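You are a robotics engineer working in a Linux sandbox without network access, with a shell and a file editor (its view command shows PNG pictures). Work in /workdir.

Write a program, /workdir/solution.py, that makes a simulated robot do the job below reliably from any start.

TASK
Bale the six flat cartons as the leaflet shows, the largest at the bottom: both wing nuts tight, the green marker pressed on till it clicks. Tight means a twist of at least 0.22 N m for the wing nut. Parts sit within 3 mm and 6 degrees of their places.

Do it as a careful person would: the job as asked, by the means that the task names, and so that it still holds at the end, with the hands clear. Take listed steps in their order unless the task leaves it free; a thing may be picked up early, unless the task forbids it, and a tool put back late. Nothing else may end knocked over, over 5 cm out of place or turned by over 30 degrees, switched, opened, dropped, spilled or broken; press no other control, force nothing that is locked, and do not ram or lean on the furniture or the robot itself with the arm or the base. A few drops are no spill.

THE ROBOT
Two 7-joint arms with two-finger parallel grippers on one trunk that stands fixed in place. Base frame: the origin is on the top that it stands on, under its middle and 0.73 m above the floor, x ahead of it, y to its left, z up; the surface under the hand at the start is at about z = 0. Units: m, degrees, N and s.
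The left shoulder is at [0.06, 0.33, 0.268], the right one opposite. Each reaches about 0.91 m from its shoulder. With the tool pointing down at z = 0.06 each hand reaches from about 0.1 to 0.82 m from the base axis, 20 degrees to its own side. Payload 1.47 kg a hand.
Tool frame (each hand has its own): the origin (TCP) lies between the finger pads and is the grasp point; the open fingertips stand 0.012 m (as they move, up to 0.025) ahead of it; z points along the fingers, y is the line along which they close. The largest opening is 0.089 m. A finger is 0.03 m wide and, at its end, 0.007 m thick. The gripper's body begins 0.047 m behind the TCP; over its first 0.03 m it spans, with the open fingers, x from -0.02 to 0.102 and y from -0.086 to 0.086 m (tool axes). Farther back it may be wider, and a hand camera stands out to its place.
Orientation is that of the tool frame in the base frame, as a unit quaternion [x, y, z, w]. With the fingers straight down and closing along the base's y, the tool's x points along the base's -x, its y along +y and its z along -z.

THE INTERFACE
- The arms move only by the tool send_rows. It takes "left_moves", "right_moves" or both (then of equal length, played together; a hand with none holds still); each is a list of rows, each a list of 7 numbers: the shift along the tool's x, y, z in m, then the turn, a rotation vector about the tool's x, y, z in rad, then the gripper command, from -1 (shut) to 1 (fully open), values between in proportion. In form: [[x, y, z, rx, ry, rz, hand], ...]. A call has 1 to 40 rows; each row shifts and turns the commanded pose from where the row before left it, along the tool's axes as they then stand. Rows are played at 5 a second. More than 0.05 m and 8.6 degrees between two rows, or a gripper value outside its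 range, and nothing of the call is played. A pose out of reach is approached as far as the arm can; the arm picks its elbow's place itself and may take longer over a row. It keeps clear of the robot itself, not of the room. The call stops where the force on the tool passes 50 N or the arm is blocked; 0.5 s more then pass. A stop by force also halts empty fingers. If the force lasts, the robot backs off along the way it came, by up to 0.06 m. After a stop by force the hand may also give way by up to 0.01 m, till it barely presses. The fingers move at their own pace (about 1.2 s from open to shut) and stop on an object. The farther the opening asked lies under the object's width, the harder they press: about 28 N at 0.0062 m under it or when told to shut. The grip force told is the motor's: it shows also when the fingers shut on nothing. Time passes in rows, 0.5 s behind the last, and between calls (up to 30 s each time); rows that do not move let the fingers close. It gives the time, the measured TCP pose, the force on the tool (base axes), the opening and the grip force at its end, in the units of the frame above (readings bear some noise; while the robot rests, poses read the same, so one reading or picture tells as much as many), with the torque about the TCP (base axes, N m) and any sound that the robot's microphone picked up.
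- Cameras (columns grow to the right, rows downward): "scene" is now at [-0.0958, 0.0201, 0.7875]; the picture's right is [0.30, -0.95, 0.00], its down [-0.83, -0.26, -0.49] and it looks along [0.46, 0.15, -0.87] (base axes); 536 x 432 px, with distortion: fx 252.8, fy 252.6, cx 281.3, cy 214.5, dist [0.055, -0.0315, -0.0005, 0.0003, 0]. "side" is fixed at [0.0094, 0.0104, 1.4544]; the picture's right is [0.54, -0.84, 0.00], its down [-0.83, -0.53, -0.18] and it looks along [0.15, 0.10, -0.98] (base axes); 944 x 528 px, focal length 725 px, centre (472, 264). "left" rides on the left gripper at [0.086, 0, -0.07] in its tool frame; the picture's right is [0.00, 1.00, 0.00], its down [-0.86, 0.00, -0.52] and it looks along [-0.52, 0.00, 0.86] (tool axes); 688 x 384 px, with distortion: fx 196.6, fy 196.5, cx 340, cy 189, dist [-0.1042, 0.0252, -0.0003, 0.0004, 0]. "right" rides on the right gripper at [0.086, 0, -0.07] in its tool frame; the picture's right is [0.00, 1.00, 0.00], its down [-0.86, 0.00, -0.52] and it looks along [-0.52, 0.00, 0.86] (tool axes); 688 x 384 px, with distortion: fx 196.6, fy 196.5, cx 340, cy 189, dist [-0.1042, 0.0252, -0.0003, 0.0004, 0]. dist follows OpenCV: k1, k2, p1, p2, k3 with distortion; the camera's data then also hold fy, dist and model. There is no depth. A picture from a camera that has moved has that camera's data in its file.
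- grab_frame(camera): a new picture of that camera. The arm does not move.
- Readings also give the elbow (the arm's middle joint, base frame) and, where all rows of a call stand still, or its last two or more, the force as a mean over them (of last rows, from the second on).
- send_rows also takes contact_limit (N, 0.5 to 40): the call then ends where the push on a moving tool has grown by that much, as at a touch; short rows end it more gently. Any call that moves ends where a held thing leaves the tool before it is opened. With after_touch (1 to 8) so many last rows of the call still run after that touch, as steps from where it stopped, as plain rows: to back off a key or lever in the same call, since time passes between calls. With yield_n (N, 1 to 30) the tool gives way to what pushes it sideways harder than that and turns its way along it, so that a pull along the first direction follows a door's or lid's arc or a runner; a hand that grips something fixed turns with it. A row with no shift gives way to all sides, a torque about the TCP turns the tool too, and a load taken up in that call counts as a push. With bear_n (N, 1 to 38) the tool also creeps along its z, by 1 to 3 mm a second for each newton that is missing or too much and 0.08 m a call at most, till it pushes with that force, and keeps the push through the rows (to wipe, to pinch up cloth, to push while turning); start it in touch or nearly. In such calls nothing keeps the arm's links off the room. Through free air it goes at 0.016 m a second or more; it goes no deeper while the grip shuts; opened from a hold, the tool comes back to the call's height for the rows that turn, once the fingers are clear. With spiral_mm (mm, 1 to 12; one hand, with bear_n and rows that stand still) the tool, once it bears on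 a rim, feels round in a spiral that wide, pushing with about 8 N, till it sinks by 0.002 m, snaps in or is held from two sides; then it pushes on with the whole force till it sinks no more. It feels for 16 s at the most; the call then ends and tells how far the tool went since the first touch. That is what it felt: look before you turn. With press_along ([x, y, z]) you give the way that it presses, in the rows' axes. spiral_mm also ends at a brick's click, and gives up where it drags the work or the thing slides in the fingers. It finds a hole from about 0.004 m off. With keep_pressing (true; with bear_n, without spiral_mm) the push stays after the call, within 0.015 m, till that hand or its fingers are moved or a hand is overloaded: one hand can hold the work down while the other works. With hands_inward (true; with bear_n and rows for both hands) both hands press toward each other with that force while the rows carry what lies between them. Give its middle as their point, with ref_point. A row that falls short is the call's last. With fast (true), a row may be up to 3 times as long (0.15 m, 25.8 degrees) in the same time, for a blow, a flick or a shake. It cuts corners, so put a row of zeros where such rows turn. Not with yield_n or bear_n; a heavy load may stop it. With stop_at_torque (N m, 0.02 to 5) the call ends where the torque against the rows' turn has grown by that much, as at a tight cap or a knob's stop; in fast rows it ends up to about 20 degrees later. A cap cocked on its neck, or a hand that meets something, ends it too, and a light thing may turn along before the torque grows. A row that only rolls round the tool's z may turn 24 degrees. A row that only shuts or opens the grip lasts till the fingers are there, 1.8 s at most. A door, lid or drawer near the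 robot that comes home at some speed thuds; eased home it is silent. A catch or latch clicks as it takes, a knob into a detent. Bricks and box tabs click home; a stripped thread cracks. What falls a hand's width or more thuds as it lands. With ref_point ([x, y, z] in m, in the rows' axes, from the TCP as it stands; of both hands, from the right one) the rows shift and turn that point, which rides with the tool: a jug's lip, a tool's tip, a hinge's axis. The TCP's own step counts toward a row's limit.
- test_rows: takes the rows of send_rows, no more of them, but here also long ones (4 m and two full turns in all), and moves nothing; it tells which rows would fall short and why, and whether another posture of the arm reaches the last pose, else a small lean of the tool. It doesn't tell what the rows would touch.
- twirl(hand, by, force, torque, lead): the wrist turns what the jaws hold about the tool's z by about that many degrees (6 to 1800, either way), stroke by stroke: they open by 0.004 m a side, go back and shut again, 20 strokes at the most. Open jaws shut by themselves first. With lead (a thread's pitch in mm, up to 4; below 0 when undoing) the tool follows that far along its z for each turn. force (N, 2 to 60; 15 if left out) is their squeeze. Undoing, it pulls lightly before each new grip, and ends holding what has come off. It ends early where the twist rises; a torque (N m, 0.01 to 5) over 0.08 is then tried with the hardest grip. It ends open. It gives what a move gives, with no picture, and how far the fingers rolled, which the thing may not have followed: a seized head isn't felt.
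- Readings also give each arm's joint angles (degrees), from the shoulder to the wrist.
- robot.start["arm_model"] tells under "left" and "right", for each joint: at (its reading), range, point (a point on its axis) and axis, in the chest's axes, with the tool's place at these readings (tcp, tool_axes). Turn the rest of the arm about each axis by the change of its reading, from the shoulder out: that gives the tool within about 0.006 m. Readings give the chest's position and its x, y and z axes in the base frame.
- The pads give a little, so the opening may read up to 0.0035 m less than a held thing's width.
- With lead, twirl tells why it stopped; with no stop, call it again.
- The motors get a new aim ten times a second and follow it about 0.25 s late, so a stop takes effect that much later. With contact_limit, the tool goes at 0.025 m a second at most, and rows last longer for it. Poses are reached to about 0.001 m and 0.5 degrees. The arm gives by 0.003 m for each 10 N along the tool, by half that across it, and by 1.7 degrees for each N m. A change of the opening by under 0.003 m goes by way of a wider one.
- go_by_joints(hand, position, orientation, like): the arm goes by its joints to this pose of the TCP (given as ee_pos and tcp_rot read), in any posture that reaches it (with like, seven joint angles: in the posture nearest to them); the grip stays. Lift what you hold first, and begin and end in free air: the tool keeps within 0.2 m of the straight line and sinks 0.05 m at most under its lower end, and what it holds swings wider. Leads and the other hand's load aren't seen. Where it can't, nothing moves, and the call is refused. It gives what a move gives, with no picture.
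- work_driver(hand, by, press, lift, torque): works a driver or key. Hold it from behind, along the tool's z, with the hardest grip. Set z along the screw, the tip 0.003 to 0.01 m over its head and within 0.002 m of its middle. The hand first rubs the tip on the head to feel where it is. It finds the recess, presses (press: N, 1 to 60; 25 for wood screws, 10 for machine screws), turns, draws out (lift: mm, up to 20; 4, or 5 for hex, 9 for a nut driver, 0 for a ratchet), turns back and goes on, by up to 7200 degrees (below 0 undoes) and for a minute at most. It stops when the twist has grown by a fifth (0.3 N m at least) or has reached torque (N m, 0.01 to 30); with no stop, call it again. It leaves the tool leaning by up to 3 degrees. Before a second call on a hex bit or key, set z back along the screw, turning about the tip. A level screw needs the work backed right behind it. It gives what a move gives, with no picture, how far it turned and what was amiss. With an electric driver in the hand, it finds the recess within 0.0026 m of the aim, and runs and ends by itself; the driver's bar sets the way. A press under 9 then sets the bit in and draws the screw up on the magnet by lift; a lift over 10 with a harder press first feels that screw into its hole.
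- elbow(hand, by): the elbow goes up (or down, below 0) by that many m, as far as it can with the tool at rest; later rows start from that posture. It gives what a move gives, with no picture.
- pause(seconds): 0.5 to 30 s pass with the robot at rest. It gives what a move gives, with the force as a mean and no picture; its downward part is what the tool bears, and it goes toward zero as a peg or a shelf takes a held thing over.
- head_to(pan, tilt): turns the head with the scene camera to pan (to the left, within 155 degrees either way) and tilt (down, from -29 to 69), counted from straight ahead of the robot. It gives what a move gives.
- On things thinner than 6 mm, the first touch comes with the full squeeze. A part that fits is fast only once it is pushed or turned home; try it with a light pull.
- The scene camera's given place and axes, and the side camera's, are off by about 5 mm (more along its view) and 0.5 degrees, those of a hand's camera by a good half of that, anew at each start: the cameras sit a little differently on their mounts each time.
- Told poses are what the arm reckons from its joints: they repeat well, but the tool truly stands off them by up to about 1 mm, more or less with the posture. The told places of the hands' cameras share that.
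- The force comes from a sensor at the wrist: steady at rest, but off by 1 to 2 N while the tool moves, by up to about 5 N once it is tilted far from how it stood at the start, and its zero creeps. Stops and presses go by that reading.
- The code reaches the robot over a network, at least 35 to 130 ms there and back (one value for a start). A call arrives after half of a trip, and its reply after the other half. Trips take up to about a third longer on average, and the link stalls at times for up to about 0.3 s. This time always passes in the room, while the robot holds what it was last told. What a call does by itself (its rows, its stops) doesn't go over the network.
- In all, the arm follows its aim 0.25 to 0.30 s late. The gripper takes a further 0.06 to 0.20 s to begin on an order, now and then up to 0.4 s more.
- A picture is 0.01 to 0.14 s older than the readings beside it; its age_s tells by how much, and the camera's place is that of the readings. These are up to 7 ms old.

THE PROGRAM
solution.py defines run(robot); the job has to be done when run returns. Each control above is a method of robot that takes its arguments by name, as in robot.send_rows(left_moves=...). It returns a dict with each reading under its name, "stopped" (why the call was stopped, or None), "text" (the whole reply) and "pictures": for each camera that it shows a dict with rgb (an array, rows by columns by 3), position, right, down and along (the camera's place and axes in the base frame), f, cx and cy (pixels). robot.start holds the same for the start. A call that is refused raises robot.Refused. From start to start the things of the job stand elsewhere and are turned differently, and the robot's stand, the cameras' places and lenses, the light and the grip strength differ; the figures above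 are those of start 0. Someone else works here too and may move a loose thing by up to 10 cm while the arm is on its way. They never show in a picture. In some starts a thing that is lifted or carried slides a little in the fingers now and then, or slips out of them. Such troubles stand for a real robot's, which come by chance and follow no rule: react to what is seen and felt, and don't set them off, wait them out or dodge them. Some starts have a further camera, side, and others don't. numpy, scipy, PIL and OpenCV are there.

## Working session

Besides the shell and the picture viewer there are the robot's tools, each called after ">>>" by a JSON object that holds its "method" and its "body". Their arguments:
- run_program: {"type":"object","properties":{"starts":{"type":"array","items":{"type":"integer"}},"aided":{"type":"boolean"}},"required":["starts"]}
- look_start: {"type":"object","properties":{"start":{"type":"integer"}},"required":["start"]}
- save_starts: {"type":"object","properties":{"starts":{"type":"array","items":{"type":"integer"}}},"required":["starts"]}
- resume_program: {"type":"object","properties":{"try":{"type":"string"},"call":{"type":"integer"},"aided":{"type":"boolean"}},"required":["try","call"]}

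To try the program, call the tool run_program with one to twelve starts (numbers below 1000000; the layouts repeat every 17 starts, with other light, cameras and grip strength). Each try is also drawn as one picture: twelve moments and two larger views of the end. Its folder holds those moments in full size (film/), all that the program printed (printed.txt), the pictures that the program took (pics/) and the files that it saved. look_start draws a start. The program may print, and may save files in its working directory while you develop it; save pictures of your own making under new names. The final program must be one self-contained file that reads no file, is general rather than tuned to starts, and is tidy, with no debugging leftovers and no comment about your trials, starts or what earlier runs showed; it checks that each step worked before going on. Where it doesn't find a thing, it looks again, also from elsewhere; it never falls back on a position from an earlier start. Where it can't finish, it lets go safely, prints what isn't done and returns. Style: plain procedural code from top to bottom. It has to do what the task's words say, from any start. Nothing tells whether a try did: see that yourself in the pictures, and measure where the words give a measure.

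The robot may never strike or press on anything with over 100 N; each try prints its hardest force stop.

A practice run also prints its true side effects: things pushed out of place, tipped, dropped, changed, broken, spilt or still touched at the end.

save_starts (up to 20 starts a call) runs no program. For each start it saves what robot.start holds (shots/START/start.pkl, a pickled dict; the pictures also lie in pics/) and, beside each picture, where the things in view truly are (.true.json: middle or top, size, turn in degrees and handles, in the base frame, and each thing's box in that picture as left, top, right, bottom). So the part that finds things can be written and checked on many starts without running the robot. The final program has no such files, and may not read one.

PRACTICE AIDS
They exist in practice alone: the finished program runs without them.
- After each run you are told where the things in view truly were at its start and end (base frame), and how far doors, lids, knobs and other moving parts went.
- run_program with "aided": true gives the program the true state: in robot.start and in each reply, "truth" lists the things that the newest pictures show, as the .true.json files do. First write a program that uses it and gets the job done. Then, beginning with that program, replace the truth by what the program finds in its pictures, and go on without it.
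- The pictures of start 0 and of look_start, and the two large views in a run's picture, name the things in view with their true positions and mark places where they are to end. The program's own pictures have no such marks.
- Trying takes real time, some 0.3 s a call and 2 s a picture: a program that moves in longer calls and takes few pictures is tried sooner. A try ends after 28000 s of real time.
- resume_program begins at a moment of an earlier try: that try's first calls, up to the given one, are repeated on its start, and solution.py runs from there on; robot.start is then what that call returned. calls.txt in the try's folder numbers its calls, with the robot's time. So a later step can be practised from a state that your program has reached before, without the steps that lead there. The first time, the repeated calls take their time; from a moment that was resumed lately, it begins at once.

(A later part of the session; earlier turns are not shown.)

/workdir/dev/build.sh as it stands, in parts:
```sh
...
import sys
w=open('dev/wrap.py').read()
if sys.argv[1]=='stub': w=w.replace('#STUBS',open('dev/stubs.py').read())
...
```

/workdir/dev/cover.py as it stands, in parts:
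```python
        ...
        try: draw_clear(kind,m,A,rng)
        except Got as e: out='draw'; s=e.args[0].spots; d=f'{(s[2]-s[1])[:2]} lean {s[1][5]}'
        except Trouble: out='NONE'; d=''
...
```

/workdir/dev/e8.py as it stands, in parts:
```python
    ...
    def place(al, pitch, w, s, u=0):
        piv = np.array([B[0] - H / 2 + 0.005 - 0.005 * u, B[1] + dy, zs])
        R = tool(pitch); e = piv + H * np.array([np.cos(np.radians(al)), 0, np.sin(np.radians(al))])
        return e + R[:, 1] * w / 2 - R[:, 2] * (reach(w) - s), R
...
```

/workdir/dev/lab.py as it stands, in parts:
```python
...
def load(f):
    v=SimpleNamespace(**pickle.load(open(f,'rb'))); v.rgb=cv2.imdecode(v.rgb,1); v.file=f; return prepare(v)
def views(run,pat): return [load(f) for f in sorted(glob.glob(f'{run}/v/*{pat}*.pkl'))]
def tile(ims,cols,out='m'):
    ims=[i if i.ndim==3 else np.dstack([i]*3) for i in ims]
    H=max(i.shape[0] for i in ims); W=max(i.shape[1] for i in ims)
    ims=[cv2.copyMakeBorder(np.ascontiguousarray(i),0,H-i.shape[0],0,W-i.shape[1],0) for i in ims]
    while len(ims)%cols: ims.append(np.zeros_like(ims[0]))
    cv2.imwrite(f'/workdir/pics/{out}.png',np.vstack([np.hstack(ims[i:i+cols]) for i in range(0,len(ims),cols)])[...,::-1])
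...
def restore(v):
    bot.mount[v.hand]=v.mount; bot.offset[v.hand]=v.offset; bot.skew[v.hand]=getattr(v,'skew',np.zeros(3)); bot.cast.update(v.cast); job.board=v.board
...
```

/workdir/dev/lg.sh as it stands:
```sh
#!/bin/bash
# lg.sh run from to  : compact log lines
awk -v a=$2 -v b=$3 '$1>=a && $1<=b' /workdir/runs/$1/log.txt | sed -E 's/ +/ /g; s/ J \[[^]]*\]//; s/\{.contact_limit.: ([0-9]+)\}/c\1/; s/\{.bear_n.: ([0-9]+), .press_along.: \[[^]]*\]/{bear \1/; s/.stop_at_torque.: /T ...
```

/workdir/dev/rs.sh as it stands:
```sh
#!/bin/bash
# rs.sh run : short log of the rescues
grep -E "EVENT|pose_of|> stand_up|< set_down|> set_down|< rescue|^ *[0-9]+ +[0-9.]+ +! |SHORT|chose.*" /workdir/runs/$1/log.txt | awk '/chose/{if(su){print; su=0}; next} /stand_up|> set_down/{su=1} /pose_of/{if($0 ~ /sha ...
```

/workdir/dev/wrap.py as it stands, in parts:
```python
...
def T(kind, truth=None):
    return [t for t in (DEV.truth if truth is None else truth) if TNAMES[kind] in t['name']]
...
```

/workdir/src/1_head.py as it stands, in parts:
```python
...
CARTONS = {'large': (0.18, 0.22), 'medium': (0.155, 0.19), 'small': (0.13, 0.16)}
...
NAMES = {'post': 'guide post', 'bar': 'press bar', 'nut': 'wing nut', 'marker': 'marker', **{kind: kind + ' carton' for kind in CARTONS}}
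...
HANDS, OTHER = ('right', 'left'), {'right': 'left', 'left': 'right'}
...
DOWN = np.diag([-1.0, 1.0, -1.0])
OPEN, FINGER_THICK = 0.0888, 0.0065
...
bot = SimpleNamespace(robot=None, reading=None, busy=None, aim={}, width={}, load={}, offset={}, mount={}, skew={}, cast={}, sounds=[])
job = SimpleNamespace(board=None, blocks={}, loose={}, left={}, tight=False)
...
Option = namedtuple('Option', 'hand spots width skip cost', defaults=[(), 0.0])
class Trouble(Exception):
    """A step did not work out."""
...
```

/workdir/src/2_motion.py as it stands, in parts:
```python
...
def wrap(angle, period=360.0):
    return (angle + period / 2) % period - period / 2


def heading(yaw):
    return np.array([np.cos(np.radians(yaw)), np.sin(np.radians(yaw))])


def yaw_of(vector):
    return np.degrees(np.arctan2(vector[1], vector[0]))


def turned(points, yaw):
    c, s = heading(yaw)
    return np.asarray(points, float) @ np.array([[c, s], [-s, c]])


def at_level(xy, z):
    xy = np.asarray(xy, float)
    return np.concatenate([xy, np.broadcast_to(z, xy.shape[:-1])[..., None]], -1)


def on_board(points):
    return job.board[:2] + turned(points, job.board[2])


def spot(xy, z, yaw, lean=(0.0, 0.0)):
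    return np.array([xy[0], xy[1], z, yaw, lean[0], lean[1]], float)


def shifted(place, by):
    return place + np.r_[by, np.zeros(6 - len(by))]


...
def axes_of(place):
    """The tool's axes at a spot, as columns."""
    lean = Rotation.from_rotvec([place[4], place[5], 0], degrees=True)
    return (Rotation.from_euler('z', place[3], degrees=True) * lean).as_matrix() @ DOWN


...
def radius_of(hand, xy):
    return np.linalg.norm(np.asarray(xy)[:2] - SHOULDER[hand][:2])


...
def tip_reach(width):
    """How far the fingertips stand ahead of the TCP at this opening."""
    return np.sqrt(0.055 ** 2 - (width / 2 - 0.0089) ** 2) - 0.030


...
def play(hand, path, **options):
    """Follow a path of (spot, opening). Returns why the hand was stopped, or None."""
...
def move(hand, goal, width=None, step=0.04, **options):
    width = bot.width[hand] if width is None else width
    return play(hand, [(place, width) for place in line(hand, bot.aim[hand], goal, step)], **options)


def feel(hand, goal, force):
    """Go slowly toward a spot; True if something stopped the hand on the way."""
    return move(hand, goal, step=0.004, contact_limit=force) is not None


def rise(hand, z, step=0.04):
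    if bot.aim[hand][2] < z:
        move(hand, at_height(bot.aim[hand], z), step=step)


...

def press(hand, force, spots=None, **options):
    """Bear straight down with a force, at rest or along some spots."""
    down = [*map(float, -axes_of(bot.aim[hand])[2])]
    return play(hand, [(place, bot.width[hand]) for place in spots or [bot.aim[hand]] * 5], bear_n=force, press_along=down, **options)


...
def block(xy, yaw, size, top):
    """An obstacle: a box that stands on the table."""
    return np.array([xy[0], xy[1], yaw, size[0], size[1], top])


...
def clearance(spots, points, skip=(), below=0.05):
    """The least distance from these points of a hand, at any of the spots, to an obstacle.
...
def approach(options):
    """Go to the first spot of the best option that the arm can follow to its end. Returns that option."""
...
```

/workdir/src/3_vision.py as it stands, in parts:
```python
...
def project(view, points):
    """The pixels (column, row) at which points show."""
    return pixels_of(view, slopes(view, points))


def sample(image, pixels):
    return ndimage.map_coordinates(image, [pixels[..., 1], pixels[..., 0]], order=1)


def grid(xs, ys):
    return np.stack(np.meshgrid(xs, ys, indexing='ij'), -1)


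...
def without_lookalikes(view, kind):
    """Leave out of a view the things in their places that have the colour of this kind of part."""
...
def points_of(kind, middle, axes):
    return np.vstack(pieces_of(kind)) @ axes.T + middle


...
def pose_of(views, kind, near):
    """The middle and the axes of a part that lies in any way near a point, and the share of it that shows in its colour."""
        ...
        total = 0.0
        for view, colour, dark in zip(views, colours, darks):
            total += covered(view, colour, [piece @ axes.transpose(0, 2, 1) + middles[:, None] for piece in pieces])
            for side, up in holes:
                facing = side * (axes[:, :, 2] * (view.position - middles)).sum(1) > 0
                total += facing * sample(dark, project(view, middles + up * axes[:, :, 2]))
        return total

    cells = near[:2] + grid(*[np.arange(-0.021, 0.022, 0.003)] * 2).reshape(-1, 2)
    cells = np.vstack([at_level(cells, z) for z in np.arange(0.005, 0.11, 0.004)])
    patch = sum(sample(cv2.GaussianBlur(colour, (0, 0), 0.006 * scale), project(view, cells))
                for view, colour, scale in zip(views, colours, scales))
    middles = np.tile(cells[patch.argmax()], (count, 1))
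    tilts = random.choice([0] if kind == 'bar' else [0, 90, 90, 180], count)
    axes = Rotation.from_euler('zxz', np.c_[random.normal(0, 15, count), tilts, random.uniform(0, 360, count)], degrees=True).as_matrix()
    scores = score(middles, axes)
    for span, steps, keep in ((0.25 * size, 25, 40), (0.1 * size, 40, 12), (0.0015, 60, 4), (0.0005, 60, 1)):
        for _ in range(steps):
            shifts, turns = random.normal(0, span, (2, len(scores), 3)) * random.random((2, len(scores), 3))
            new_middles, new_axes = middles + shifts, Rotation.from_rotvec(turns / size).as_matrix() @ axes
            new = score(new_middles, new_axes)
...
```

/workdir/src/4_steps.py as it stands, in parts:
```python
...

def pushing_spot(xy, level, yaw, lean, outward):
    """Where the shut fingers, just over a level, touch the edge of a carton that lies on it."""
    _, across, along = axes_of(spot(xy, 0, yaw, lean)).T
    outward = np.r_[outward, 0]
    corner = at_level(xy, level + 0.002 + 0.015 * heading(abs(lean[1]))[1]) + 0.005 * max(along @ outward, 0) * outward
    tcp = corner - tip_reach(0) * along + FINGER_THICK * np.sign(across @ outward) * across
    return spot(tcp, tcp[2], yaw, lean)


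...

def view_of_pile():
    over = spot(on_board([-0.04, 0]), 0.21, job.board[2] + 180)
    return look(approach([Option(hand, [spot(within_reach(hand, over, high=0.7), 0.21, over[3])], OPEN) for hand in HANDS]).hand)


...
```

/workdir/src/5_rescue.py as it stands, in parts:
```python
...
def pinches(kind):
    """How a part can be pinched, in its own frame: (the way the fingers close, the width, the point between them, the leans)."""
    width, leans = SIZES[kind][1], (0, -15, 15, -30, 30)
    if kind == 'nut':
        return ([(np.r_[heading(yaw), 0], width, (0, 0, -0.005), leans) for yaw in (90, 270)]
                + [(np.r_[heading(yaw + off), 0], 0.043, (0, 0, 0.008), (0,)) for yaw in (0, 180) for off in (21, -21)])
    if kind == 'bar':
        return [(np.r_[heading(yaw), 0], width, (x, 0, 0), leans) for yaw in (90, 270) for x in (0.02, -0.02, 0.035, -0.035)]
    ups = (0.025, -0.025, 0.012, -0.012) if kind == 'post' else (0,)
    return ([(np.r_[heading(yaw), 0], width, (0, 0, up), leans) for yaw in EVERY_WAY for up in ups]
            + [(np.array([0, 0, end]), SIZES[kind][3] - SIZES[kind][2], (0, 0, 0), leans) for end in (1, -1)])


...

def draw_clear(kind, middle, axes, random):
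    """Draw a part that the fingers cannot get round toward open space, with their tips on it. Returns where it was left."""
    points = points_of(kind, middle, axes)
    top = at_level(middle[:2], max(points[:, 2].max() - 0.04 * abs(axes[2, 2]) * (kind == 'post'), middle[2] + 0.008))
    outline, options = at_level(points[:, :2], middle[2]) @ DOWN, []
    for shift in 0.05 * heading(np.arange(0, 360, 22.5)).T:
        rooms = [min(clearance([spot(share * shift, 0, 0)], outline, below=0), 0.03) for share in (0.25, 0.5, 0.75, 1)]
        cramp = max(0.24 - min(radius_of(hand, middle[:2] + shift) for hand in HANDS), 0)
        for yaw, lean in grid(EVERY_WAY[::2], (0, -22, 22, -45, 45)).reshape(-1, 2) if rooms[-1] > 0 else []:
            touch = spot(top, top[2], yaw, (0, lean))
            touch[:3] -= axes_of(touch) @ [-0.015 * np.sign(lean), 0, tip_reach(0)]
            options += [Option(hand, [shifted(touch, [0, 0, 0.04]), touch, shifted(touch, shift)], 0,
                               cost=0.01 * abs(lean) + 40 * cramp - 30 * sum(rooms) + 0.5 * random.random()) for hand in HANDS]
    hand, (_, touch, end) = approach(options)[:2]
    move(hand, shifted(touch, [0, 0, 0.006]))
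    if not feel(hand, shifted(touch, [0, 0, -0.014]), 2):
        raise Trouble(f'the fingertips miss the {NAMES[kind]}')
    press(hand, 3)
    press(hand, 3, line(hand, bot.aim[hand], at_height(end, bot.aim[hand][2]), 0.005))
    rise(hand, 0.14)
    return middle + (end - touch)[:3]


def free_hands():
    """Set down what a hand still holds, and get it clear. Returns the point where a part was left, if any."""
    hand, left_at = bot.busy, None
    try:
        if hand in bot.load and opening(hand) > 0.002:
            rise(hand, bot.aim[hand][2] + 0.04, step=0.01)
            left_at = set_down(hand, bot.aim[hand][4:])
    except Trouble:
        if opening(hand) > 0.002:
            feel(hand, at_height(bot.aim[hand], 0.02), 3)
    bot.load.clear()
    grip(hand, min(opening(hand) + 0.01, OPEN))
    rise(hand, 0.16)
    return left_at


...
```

```bash
cd /workdir; dev/lg.sh 037_start29 8 91 200 | grep -vE "look|close_views|track_down|0.0888|0.0884" ; dev/rs.sh 037_start29 | awk '$1>91'
```

```text
 8 814.2 . r 1 [0.4036, -0.0767, 0.057] a [173, 0, 0] w 0.0176 F [-0.2, 0.3, -0.6] Mz 0.02 
 10 815.0 . r 8 [0.3602, 0.0779, 0.1001] a [180, 0, 0] w 0.0176 F [0.0, -0.2, -0.3] Mz 0.02 
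 10 817.2 chose right [ 0.36 0.077 0.1 180. 0. 0. ] 0.0176 room 0.0036 strain 0.46
 11 817.2 . r 1 [0.3603, 0.0773, 0.0699] a [180, 0, 0] w 0.0176 F [0.7, 0.0, -0.3] Mz 0.03 
 12 818.0 . r 1 [0.36, 0.077, 0.0695] a [180, 0, 0] w 0.028 F [0.2, -0.1, 0.1] Mz 0.02 
 13 819.0 . r 3 [0.3606, 0.0767, 0.1597] a [180, 0, 0] w 0.028 F [0.2, -0.6, 0.2] Mz 0.02 
 13 820.3 > rescue nut [0.36 0.077 0.03 ] False
 25 834.8 pose_of nut near [0.36 0.077 0.03 ] -> [0.3607 0.0771 0.0335] tilt 5 axis -105 xyaw -159 share 0.44 truth ([0.36, 0.077, 0.032], 20.0, 0) [0.7 0.1 1.5] 0.9s
 25 834.8 > draw_clear nut [0.3607 0.0771 0.0335]
 26 834.8 . r 1 [0.3598, 0.0769, 0.1443] a [-16, 0, 0] w 0.0 F [0.1, -0.1, 0.1] Mz 0.03 
 28 839.9 . r 24 [0.3602, 0.0762, 0.1087] a [-180, 0, 0] w 0.0 F [-0.2, 0.2, 0.1] Mz 0.03 
 28 845.3 chose right [ 0.3798 0.0309 0.0702 180. 0. 0. ] 0 room 0.0136 strain 0.52
 29 845.3 . r 1 [0.3603, 0.0769, 0.0758] a [-180, 0, 0] w 0.0 F [0.3, -0.2, 0.1] Mz 0.03 
 30 846.1 . r 5 c2 [0.3603, 0.0771, 0.0673] a [-180, 0, 0] w 0.0 F [0.3, -0.3, 0.9] Mz 0.03 row 4 (right hand): TOUCH by as much as 
 31 847.6 . r 5 {bear 3} [0.3603, 0.0772, 0.0673] a [-180, 0, 0] w 0.0 F [-0.2, -1.1, 2.9] Mz 0.04 
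 32 849.2 . r 11 {bear 3} [0.3803, 0.0308, 0.058] a [180, 0, 0] w 0.0 F [0.3, 0.1, -0.3] Mz 0.02 
 33 852.0 . r 3 [0.3802, 0.0314, 0.1396] a [180, 0, 0] w 0.0 F [0.2, -0.1, 0.2] Mz 0.02 
 33 853.2 < draw_clear [0.3798 0.0309 0.0335]
 45 868.2 pose_of nut near [0.38 0.031 0.034] -> [0.3644 0.0766 0.036 ] tilt 156 axis -176 xyaw -157 share 0.35 truth ([0.363, 0.076, 0.032], 20.0, 0) [1.4 0.6 4. ] 1.0s
 45 868.2 > stand_up nut [0.3644 0.0766 0.036 ]
 48 875.2 . l 34 [0.3688, 0.0732, 0.1233] a [18, 7, -30] w 0.0328 F [0.4, 0.5, 0.2] Mz 0.01 
 48 883.3 chose left [ 0.3681 0.0737 0.0645 17.9722 7.1266 -29.8534] 0.033 room 0.0008 strain 0.74
 49 883.3 . l 1 [0.3682, 0.0741, 0.0984] a [18, 7, -30] w 0.0328 F [0.3, 0.3, 0.3] Mz 0.01 
 50 884.2 . l 9 c4 [0.3693, 0.0739, 0.0691] a [18, 7, -30] w 0.0328 F [0.5, 0.4, 0.5] Mz 0.0 row 9 (left hand): TOUCH by as much as w 
 50 886.8 ! stand_up Trouble('the fingers do not get down beside the wing nut')
 50 886.8 > free_hands 
 51 886.8 . l 1 [0.3693, 0.0737, 0.0691] a [18, 7, -30] w 0.0428 F [0.3, 0.1, 0.1] Mz 0.03 
 52 888.0 . l 3 [0.3681, 0.0739, 0.1602] a [18, 7, -30] w 0.0428 F [0.3, 0.0, 0.1] Mz 0.03 
 64 903.3 pose_of nut near [0.364 0.077 0.036] -> [0.3639 0.0759 0.0328] tilt 2 axis -97 xyaw -160 share 0.41 truth ([0.363, 0.076, 0.032], 20.0, 0) [ 0.9 -0.1 0.8] 0.7s
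 64 903.3 > draw_clear nut [0.3639 0.0759 0.0328]
 65 903.3 . l 1 [0.3642, 0.0767, 0.1507] a [-110, 0, 0] w 0.0 F [0.3, 0.1, -0.3] Mz 0.01 
 67 908.1 . l 12 [0.3633, 0.076, 0.1092] a [180, 0, 0] w 0.0 F [0.4, 0.2, 0.1] Mz 0.02 
 67 911.1 chose left [ 0.383 0.0297 0.0688 180. 0. 0. ] 0 room 0.0129 strain 0.61
 68 911.1 . l 1 [0.3636, 0.0759, 0.0752] a [-180, 0, 0] w 0.0 F [0.0, 0.2, -0.3] Mz 0.02 
 69 912.0 . l 6 c2 [0.3641, 0.0757, 0.0672] a [-180, 0, 0] w 0.0 F [0.2, 0.5, 0.6] Mz 0.02 row 4 (left hand): TOUCH by as much as w 
 70 913.4 . l 5 {bear 3} [0.3642, 0.0756, 0.0672] a [-180, 0, 0] w 0.0 F [-0.4, 0.9, 2.7] Mz 0.01 
 71 915.0 . l 10 {bear 3} [0.3829, 0.0297, 0.0572] a [-180, 0, 0] w 0.0 F [0.2, 0.1, 0.1] Mz 0.01 
 72 917.6 . l 3 [0.3833, 0.0301, 0.1405] a [-180, 0, 0] w 0.0 F [0.5, 0.1, -0.2] Mz 0.01 
 72 918.8 < draw_clear [0.383 0.0297 0.0328]
 84 936.2 pose_of nut near [0.383 0.03 0.033] -> [0.3689 0.0771 0.0449] tilt 26 axis 40 xyaw 22 share 0.25 truth ([0.365, 0.074, 0.032], 20.0, 0) [ 3.9 3.1 12.9] 0.7s
 84 936.2 > draw_clear nut [0.3689 0.0771 0.0449]
 85 936.2 . l 1 [0.3837, 0.0303, 0.1482] a [-113, 0, 0] w 0.0 F [0.2, 0.2, -0.3] Mz 0.01 
 87 940.7 . l 8 [0.3687, 0.0772, 0.1271] a [-150, 0, 0] w 0.0 F [0.3, 0.1, -0.1] Mz 0.02 
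 87 942.9 chose left [ 0.4042 0.0418 0.0867 210. 0. 0. ] 0 room 0.0178 strain 0.55
 88 942.9 . l 1 [0.3689, 0.0774, 0.0928] a [-150, 0, 0] w 0.0 F [0.2, 0.1, -0.6] Mz 0.02 
 89 943.7 . l 6 c2 [0.3691, 0.077, 0.0731] a [-150, 0, 0] w 0.0 F [0.3, 0.2, -0.1] Mz 0.02 
 89 945.5 ! draw_clear Trouble('the fingertips miss the wing nut')
 89 945.5 > free_hands 
 90 945.5 . l 1 [0.3693, 0.0771, 0.0729] a [-150, 0, 0] w 0.01 F [0.4, 0.3, -0.1] Mz 0.02 
 91 946.5 . l 3 [0.3687, 0.0771, 0.1609] a [-150, 0, 0] w 0.01 F [0.4, 0.2, -0.2] Mz 0.01 
 91 947.8 ! rescue Trouble('the wing nut could not be stood up again')
 91 947.8 EVENT GAVE UP the wing nut could not be stood up again
 91 947.8 > free_hands 
 107 972.9 pose_of marker -> [ 0.6022 -0.0918 0.0088] tilt 4 axis 39 xyaw -128 share 0.52 truth ([0.602, -0.091, 0.009], 88.0, 0) [ 0.2 -0.8 -0.2] 0.4s
 107 972.9 > stand_up marker [ 0.6022 -0.0918 0.0088]
 110 985.1 chose right [ 0.6035 -0.0911 0.0296 81.1332 2.6934 -14.9891] 0.042 room 0.0016 strain 0.74
 114 992.6 > set_down right (0, (65.0))
 116 1000.8 chose right [ 0.5956 -0.1102 0.0188 270. 0. 65. ] 0.046 room 0.0649 strain 0.86
 120 1006.5 < set_down [ 0.5958 -0.0895 0.016 ]
 136 1029.1 pose_of marker -> [ 0.5962 -0.0926 0.0142] tilt 87 axis -90 xyaw 0 share 0.55 truth ([0.596, -0.092, 0.014], -2.0, 90) [ 0.2 -0.6 0.2] 0.5s
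 136 1029.1 > stand_up marker [ 0.5962 -0.0926 0.0142]
 139 1033.8 chose right [ 0.597 -0.0917 0.029 -90.4999 -1.7276 14.9955] 0.042 room 0.0015 strain 0.52
 143 1040.3 > set_down right (0, (70.0))
 146 1045.5 chose right [ 0.5962 -0.1012 0.0259 270. 0. 70. ] 0.0452 room 0.0667 strain 0.87
 150 1051.5 < set_down [ 0.5958 -0.0895 0.0167]
 163 1072.2 pose_of marker -> [ 0.5963 -0.0923 0.0099] tilt 177 axis -126 xyaw -67 share 0.62 truth ([0.596, -0.092, 0.009], 78.0, 180) [ 0.3 -0.3 0.9] 0.5s
 163 1072.2 < rescue False
 175 1092.8 pose_of marker -> [ 0.5963 -0.0924 0.0098] tilt 177 axis -133 xyaw -94 share 0.62 truth ([0.596, -0.092, 0.009], 78.0, 180) [ 0.3 -0.4 0.8] 0.5s
 175 1092.8 > stand_up marker [ 0.5963 -0.0924 0.0098]
 178 1104.9 chose right [ 0.5971 -0.0913 0.0287 100.7961 2.209 -14.9927] 0.042 room 0.0009 strain 0.62
 182 1111.6 > set_down right (0, (65.0))
 184 1118.8 chose right [ 0.5956 -0.1083 0.0186 270. 0. 65. ] 0.0452 room 0.0667 strain 0.86
 188 1124.3 < set_down [ 0.5958 -0.0895 0.0162]
 204 1146.2 pose_of marker -> [ 0.5951 -0.0927 0.0137] tilt 87 axis 92 xyaw -177 share 0.54 truth ([0.595, -0.092, 0.014], 170.0, 86) [ 0.1 -0.7 -0.3] 0.4s
 204 1146.2 > stand_up marker [ 0.5951 -0.0927 0.0137]
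 207 1151.2 chose right [ 0.5929 -0.092 0.0298 -87.2662 4.9164 14.9637] 0.042 room 0.0008 strain 0.66
 211 1158.0 > set_down right (0, (70.0))
 214 1162.8 chose right [ 0.595 -0.1023 0.0261 270. 0. 70. ] 0.0456 room 0.0658 strain 0.87
 218 1168.6 < set_down [ 0.5958 -0.0895 0.0161]
 231 1189.4 pose_of marker -> [ 0.5949 -0.0939 0.0088] tilt 6 axis 49 xyaw 35 share 0.51 truth ([0.595, -0.093, 0.009], 118.0, 0) [-0.1 -0.9 -0.2] 0.5s
 231 1189.4 < rescue False
```

```bash
cd /workdir && python - <<'E'
s=open('src/5_rescue.py').read()
a=s.index('def draw_clear'); b=s.index('def free_hands')
s=s[:a]+'''def push_clear(kind, middle, axes, random):
    """Push a part that the fingers cannot get round toward open space. Returns where it was left."""
    points = points_of(kind, middle, axes)
    outline, options = at_level(points[:, :2], middle[2]) @ DOWN, []
    for way in heading(np.arange(0, 360, 20)).T:
        rooms = [min(clearance([spot(far * way, 0, 0)], outline, below=0), 0.03) for far in (0.01, 0.02, 0.03, 0.04)]
        cramp = max(0.24 - min(radius_of(hand, middle[:2] + 0.04 * way) for hand in HANDS), 0)
        for level in np.linspace(points[:, 2].min(), points[:, 2].max() - 0.005, 5) if min(rooms[1:]) > 0 else []:
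            behind = middle[:2] + way * (((points - middle)[points[:, 2] > level + 0.002, :2] @ way).min() - 0.003)
            options += [Option(hand, [shifted(start, by) for by in ([0, 0, 0.04], [0], 0.02 * way, 0.043 * way)], 0,
                               cost=0.01 * np.hypot(*start[4:]) + 40 * cramp + 30 * (level - sum(rooms)) + 0.5 * random.random())
                        for start in pushing_spots(behind, level, -way) for hand in HANDS]
    hand, (_, start, _, end) = approach(options)[:2]
    if feel(hand, start, 3):
        raise Trouble(f'the fingers do not get down beside the {NAMES[kind]}')
    feel(hand, end, 6)
    left_at = middle + (bot.aim[hand] - start)[:3]
    rise(hand, 0.14)
    return left_at


'''+s[b:]
s=s.replace("draw_clear(kind","push_clear(kind")
s=s.replace('''        return ([(np.r_[heading(yaw), 0], width, (0, 0, -0.005), leans) for yaw in (90, 270)]
''','''        return ([(np.r_[heading(yaw), 0], width, (0, 0, -0.005), leans) for yaw in (90, 270)]
                + [(np.r_[heading(yaw), 0], 0.004, (out, 0, 0.005), leans) for yaw in (90, 270) for out in (0.026, -0.026)]
                + [(np.array([0, 0, end]), 0.022, (0, 0, 0), leans) for end in (1, -1)]
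''')
open('src/5_rescue.py','w').write(s)
s=open('src/4_steps.py').read()
a=s.index('def pushing_spot'); b=s.index('def view_of_pile')
s=s[:a]+'''def pushing_spots(xy, level, outward):
    """The spots where the shut fingers, just over a level, touch a side that faces outward."""
    spots, outward = [], np.r_[outward, 0]
    for yaw in yaw_of(outward) + np.array([90, -90]):
        for lean in ((0, 0), (20, 0), (-20, 0), (0, 20), (0, -20)):
            _, across, along = axes_of(spot(xy, 0, yaw, lean)).T
            corner = at_level(xy, level + 0.002 + 0.015 * heading(abs(lean[1]))[1]) + 0.005 * max(along @ outward, 0) * outward
            tcp = corner - tip_reach(0) * along + FINGER_THICK * np.sign(across @ outward) * across
            spots.append(spot(tcp, tcp[2], yaw, lean))
    return spots


def push_edge(kind, level, side, along, further):
    """Push a carton's edge in to its line with the shut fingers; side is the edge's outward normal on the board."""
    edge = on_board(side * (np.array(CARTONS[kind]) / 2 - further) + along * np.abs(side[::-1]))
    outward = turned(side, job.board[2])
    hand, (_, outer, inner) = approach([
        Option(hand, [shifted(inner, [*0.02 * outward, 0.016]), shifted(inner, 0.02 * outward), inner], 0, ['pile'],
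               0.02 * np.hypot(*inner[4:])) for inner in pushing_spots(edge, level, outward) for hand in HANDS])[:2]
    if not feel(hand, outer, 3):
        feel(hand, inner, 5)
        move(hand, shifted(bot.aim[hand], 0.004 * outward))
    rise(hand, outer[2] + 0.03)


'''+s[b:]
open('src/4_steps.py','w').write(s)
s=open('src/2_motion.py').read()
s=s.replace('''def press(hand, force, spots=None, **options):
    """Bear straight down with a force, at rest or along some spots."""
    down = [*map(float, -axes_of(bot.aim[hand])[2])]
    return play(hand, [(place, bot.width[hand]) for place in spots or [bot.aim[hand]] * 5], bear_n=force, press_along=down, **options)''','''def press(hand, force, **options):
    """Bear straight down with a force."""
    down = [*map(float, -axes_of(bot.aim[hand])[2])]
    return play(hand, [(bot.aim[hand], bot.width[hand])] * 5, bear_n=force, press_along=down, **options)''')
open('src/2_motion.py','w').write(s)
s=open('src/3_vision.py').read()
s=s.replace('''grid(*[np.arange(-0.021, 0.022, 0.003)] * 2).reshape(-1, 2)''','''grid(*[np.arange(-0.06, 0.061, 0.003)] * 2).reshape(-1, 2)''')
s=s.replace('''    patch = sum(sample(cv2.GaussianBlur(colour, (0, 0), 0.006 * scale), project(view, cells))
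                for view, colour, scale in zip(views, colours, scales))
    middles = np.tile(cells[patch.argmax()], (count, 1))''','''    patch = sum(sample(cv2.GaussianBlur(colour, (0, 0), 0.006 * scale), project(view, cells))
                for view, colour, scale in zip(views, colours, scales)) / len(views)
    middles = np.tile(cells[np.argmax(patch - 2 * np.linalg.norm(cells - near, axis=1))], (count, 1))''')
open('src/3_vision.py','w').write(s)
w=open('dev/wrap.py').read(); open('dev/wrap.py','w').write(w.replace('draw_clear','push_clear'))
w=open('dev/cover.py').read(); open('dev/cover.py','w').write(w.replace('draw_clear','push_clear').replace("(s[2]-s[1])[:2]} lean {s[1][5]}","(s[3]-s[1])[:2]} lean {s[1][4:]} z {s[1][2]-.025:.3f}"))
E
cat > dev/t15.py <<'E'
# pose_of on the close views of rescue runs, with the hint off by some cm
exec(open('/workdir/dev/lab.py').read())
rng=np.random.default_rng(0)
for r in sys.argv[1:]:
    vs=views('/workdir/runs/'+r,'close_views')
    ck=sorted(glob.glob('/workdir/runs/033_start29/ck/*'+('0110' if 'post' in vs[0].file else '0445')+'*'))[0]
    b,j=pickle.load(open(ck,'rb')); job.blocks=j['blocks']; job.board=j['board']; job.blocks['table']=[block((0,0),0,(3,3),0)]
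    if 'bale' in job.blocks: job.blocks['bar'],job.blocks['pin']=job.blocks['bale'][:1],job.blocks['bale'][1:]
    last=None
    for i in range(0,len(vs)-2,3):
        g=vs[i:i+3]; k=g[0].file.split('views_')[1][:-4]
        for n in range(4): job.blocks[k,n]=[]
        for v in g: restore(v); without_lookalikes(v,k)
        t=min(T(k,[t for v in g for t in v.truth]),key=lambda t:np.linalg.norm(np.array(t['centre'][:2])-g[0].place[:2]))
        if t['centre']==last: continue
        last=t['centre']; out=[]
        for off in (0,0.03,0.05):
            c,A,s=pose_of(g,k,np.array(t['centre'])+np.r_[off*heading(rng.uniform(0,360)),0])
            out.append('%4.1fmm %3.0f s%.2f'%(np.linalg.norm(c-t['centre'])*1000,np.degrees(np.arccos(A[2,2])),s))
        print(r,k,t['centre'],t['tilt'],' | '.join(out))
E
python dev/t15.py 037_start29 036_start29 > /tmp/c1.txt & python dev/cover.py nut 40 > /tmp/c2.txt; wait; cat /tmp/c1.txt /tmp/c2.txt
```

```text
037_start29 nut [0.36, 0.077, 0.032] 0  1.7mm   5 s0.45 |  2.2mm   5 s0.44 |  1.9mm   2 s0.44
037_start29 nut [0.363, 0.076, 0.032] 0  2.3mm   6 s0.48 |  2.0mm   4 s0.49 |  2.2mm   2 s0.48
037_start29 nut [0.365, 0.074, 0.032] 0  1.5mm   4 s0.40 |  1.4mm   4 s0.40 |  1.4mm   3 s0.40
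037_start29 marker [0.602, -0.091, 0.009] 0  0.5mm   3 s0.52 |  0.5mm   4 s0.51 |  0.5mm   4 s0.51
037_start29 marker [0.596, -0.092, 0.014] 90  0.7mm  86 s0.55 |  0.7mm  88 s0.55 |  0.6mm  87 s0.54
037_start29 marker [0.596, -0.092, 0.009] 180  0.9mm 179 s0.62 |  1.1mm 178 s0.62 |  1.0mm 179 s0.61
037_start29 marker [0.595, -0.092, 0.014] 86  0.8mm  86 s0.54 |  1.0mm  88 s0.54 |  0.9mm  88 s0.53
037_start29 marker [0.595, -0.093, 0.009] 0  0.8mm   5 s0.51 |  0.7mm   5 s0.51 |  0.8mm   5 s0.51
036_start29 nut [0.393, -0.023, 0.012] 0  1.1mm   4 s0.46 |  1.1mm   3 s0.45 |  1.2mm   4 s0.46
036_start29 nut [0.358, 0.079, 0.032] 0  0.1mm   7 s0.38 |  0.9mm   6 s0.38 |  0.3mm   4 s0.38
036_start29 marker [0.63, -0.091, 0.009] 180  0.5mm 178 s0.64 |  0.8mm 177 s0.63 |  0.7mm 178 s0.62
036_start29 marker [0.597, -0.069, 0.009] 180  1.1mm 176 s0.62 |  0.9mm 179 s0.61 |  1.5mm 177 s0.61
036_start29 marker [0.595, -0.085, 0.009] 180  1.0mm 178 s0.62 |  1.1mm 178 s0.61 |  0.9mm 178 s0.62
036_start29 marker [0.594, -0.081, 0.009] 180  1.0mm 177 s0.61 |  0.7mm 178 s0.62 |  1.5mm 178 s0.61
036_start29 marker [0.594, -0.08, 0.009] 180  1.5mm 177 s0.62 |  1.0mm 176 s0.62 |  1.5mm 178 s0.61
036_start29 marker [0.595, -0.078, 0.009] 180  1.2mm 177 s0.62 |  1.0mm 178 s0.61 |  1.0mm 176 s0.61
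036_start29 marker [0.595, -0.083, 0.009] 180  1.2mm 177 s0.62 |  1.0mm 176 s0.62 |  1.3mm 177 s0.62
036_start29 marker [0.589, -0.068, 0.009] 180  1.1mm 178 s0.60 |  0.8mm 179 s0.61 |  1.0mm 178 s0.60
down [-0.156 -0.194  0.011] grasp lean [  0. -15.] w 0.033 -> 70 tilt 95 0.3s
up [0.044 0.171 0.011] draw [0.043 0.   ] lean [0. 0.] z 0.006 0.9s
down [0.16  0.069 0.011] draw [-0.007  0.042] lean [0. 0.] z 0.001 2.1s
up [-0.108  0.134  0.032] grasp lean [-0. 30.] w 0.018 -> 30 tilt 0 0.1s
side [-0.019 -0.178  0.01 ] grasp lean [-0. 30.] w 0.036 -> 70 tilt 90 0.1s
up [-0.061 -0.048  0.073] grasp lean [0. 0.] w 0.033 -> 0 tilt 0 0.3s
side [-0.075 -0.006  0.057] draw [-0.043  0.   ] lean [0. 0.] z 0.063 1.1s
up [ 0.159 -0.023  0.011] grasp lean [0. 0.] w 0.033 -> 0 tilt 0 0.2s
side [ 0.06  -0.178  0.01 ] grasp lean [0. 0.] w 0.036 -> -30 tilt 90 0.2s
side [-0.015  0.063  0.087] grasp lean [-0.  0.] w 0.057 -> 70 tilt 20 0.1s
up [-0.142 -0.012  0.011] grasp lean [ 0. 15.] w 0.018 -> 15 tilt 0 0.2s
side [-0.142 -0.187  0.01 ] grasp lean [-0. -0.] w 0.057 -> 70 tilt 20 0.1s
down [0.055 0.131 0.032] grasp lean [  0. -15.] w 0.018 -> 70 tilt 95 0.2s
side [ 0.05  -0.194  0.01 ] grasp lean [-0. -0.] w 0.057 -> 70 tilt 20 0.2s
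down [-0.091 -0.168  0.011] grasp lean [  0. -30.] w 0.018 -> 70 tilt 80 0.4s
side [-0.167 -0.026  0.01 ] draw [ 0.007 -0.042] lean [20.  0.] z 0.006 1.9s
side [-0.069  0.127  0.03 ] grasp lean [-0. 15.] w 0.036 -> 70 tilt 90 0.0s
up [0.066 0.174 0.011] grasp lean [0. 0.] w 0.057 -> 0 tilt 0 0.2s
up [-0.106  0.091  0.032] draw [-0.04   0.015] lean [20.  0.] z 0.036 0.9s
side [0.165 0.124 0.01 ] NONE  1.2s
down [ 0.162 -0.081  0.011] grasp lean [ 0. -0.] w 0.033 -> 70 tilt 110 0.3s
side [0.141 0.171 0.01 ] grasp lean [ 0. 30.] w 0.036 -> 70 tilt 90 0.1s
up [ 0.018 -0.193  0.011] grasp lean [ 0. 15.] w 0.018 -> 15 tilt 0 0.4s
down [ 0.087 -0.094  0.045] grasp lean [  0. -30.] w 0.018 -> 70 tilt 80 0.3s
down [-0.045  0.072  0.073] grasp lean [  0. -30.] w 0.033 -> 65 tilt 85 0.2s
up [-0.15   0.135  0.011] NONE  0.5s
down [ 0.032 -0.133  0.032] draw [-0.007 -0.042] lean [0. 0.] z 0.039 2.5s
side [-0.142  0.015  0.01 ] NONE  1.2s
down [-0.153 -0.074  0.011] grasp lean [  0. -15.] w 0.018 -> 70 tilt 95 0.3s
side [0.119 0.022 0.03 ] grasp lean [ 0. 30.] w 0.036 -> 70 tilt 90 0.1s
down [0.155 0.074 0.011] grasp lean [ 0. -0.] w 0.033 -> 70 tilt 110 0.3s
up [0.059 0.033 0.073] grasp lean [0. 0.] w 0.033 -> 0 tilt 0 0.3s
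side [-0.104  0.019  0.03 ] NONE  1.0s
up [0.011 0.081 0.089] grasp lean [0. 0.] w 0.057 -> 0 tilt 0 0.3s
down [-0.115  0.107  0.032] grasp lean [-0. 30.] w 0.018 -> -30 tilt 120 0.1s
side [-0.013 -0.098  0.087] grasp lean [-0.  0.] w 0.057 -> 70 tilt 20 0.1s
up [ 0.101 -0.123  0.032] grasp lean [0. 0.] w 0.018 -> 0 tilt 0 0.3s
down [-0.168  0.09   0.011] NONE  0.5s
down [-0.087 -0.182  0.011] grasp lean [ -0. -30.] w 0.018 -> 70 tilt 80 0.6s
up [-0.138  0.061  0.011] NONE  0.7s
{'grasp': 28, 'draw': 6, 'NONE': 6}
```

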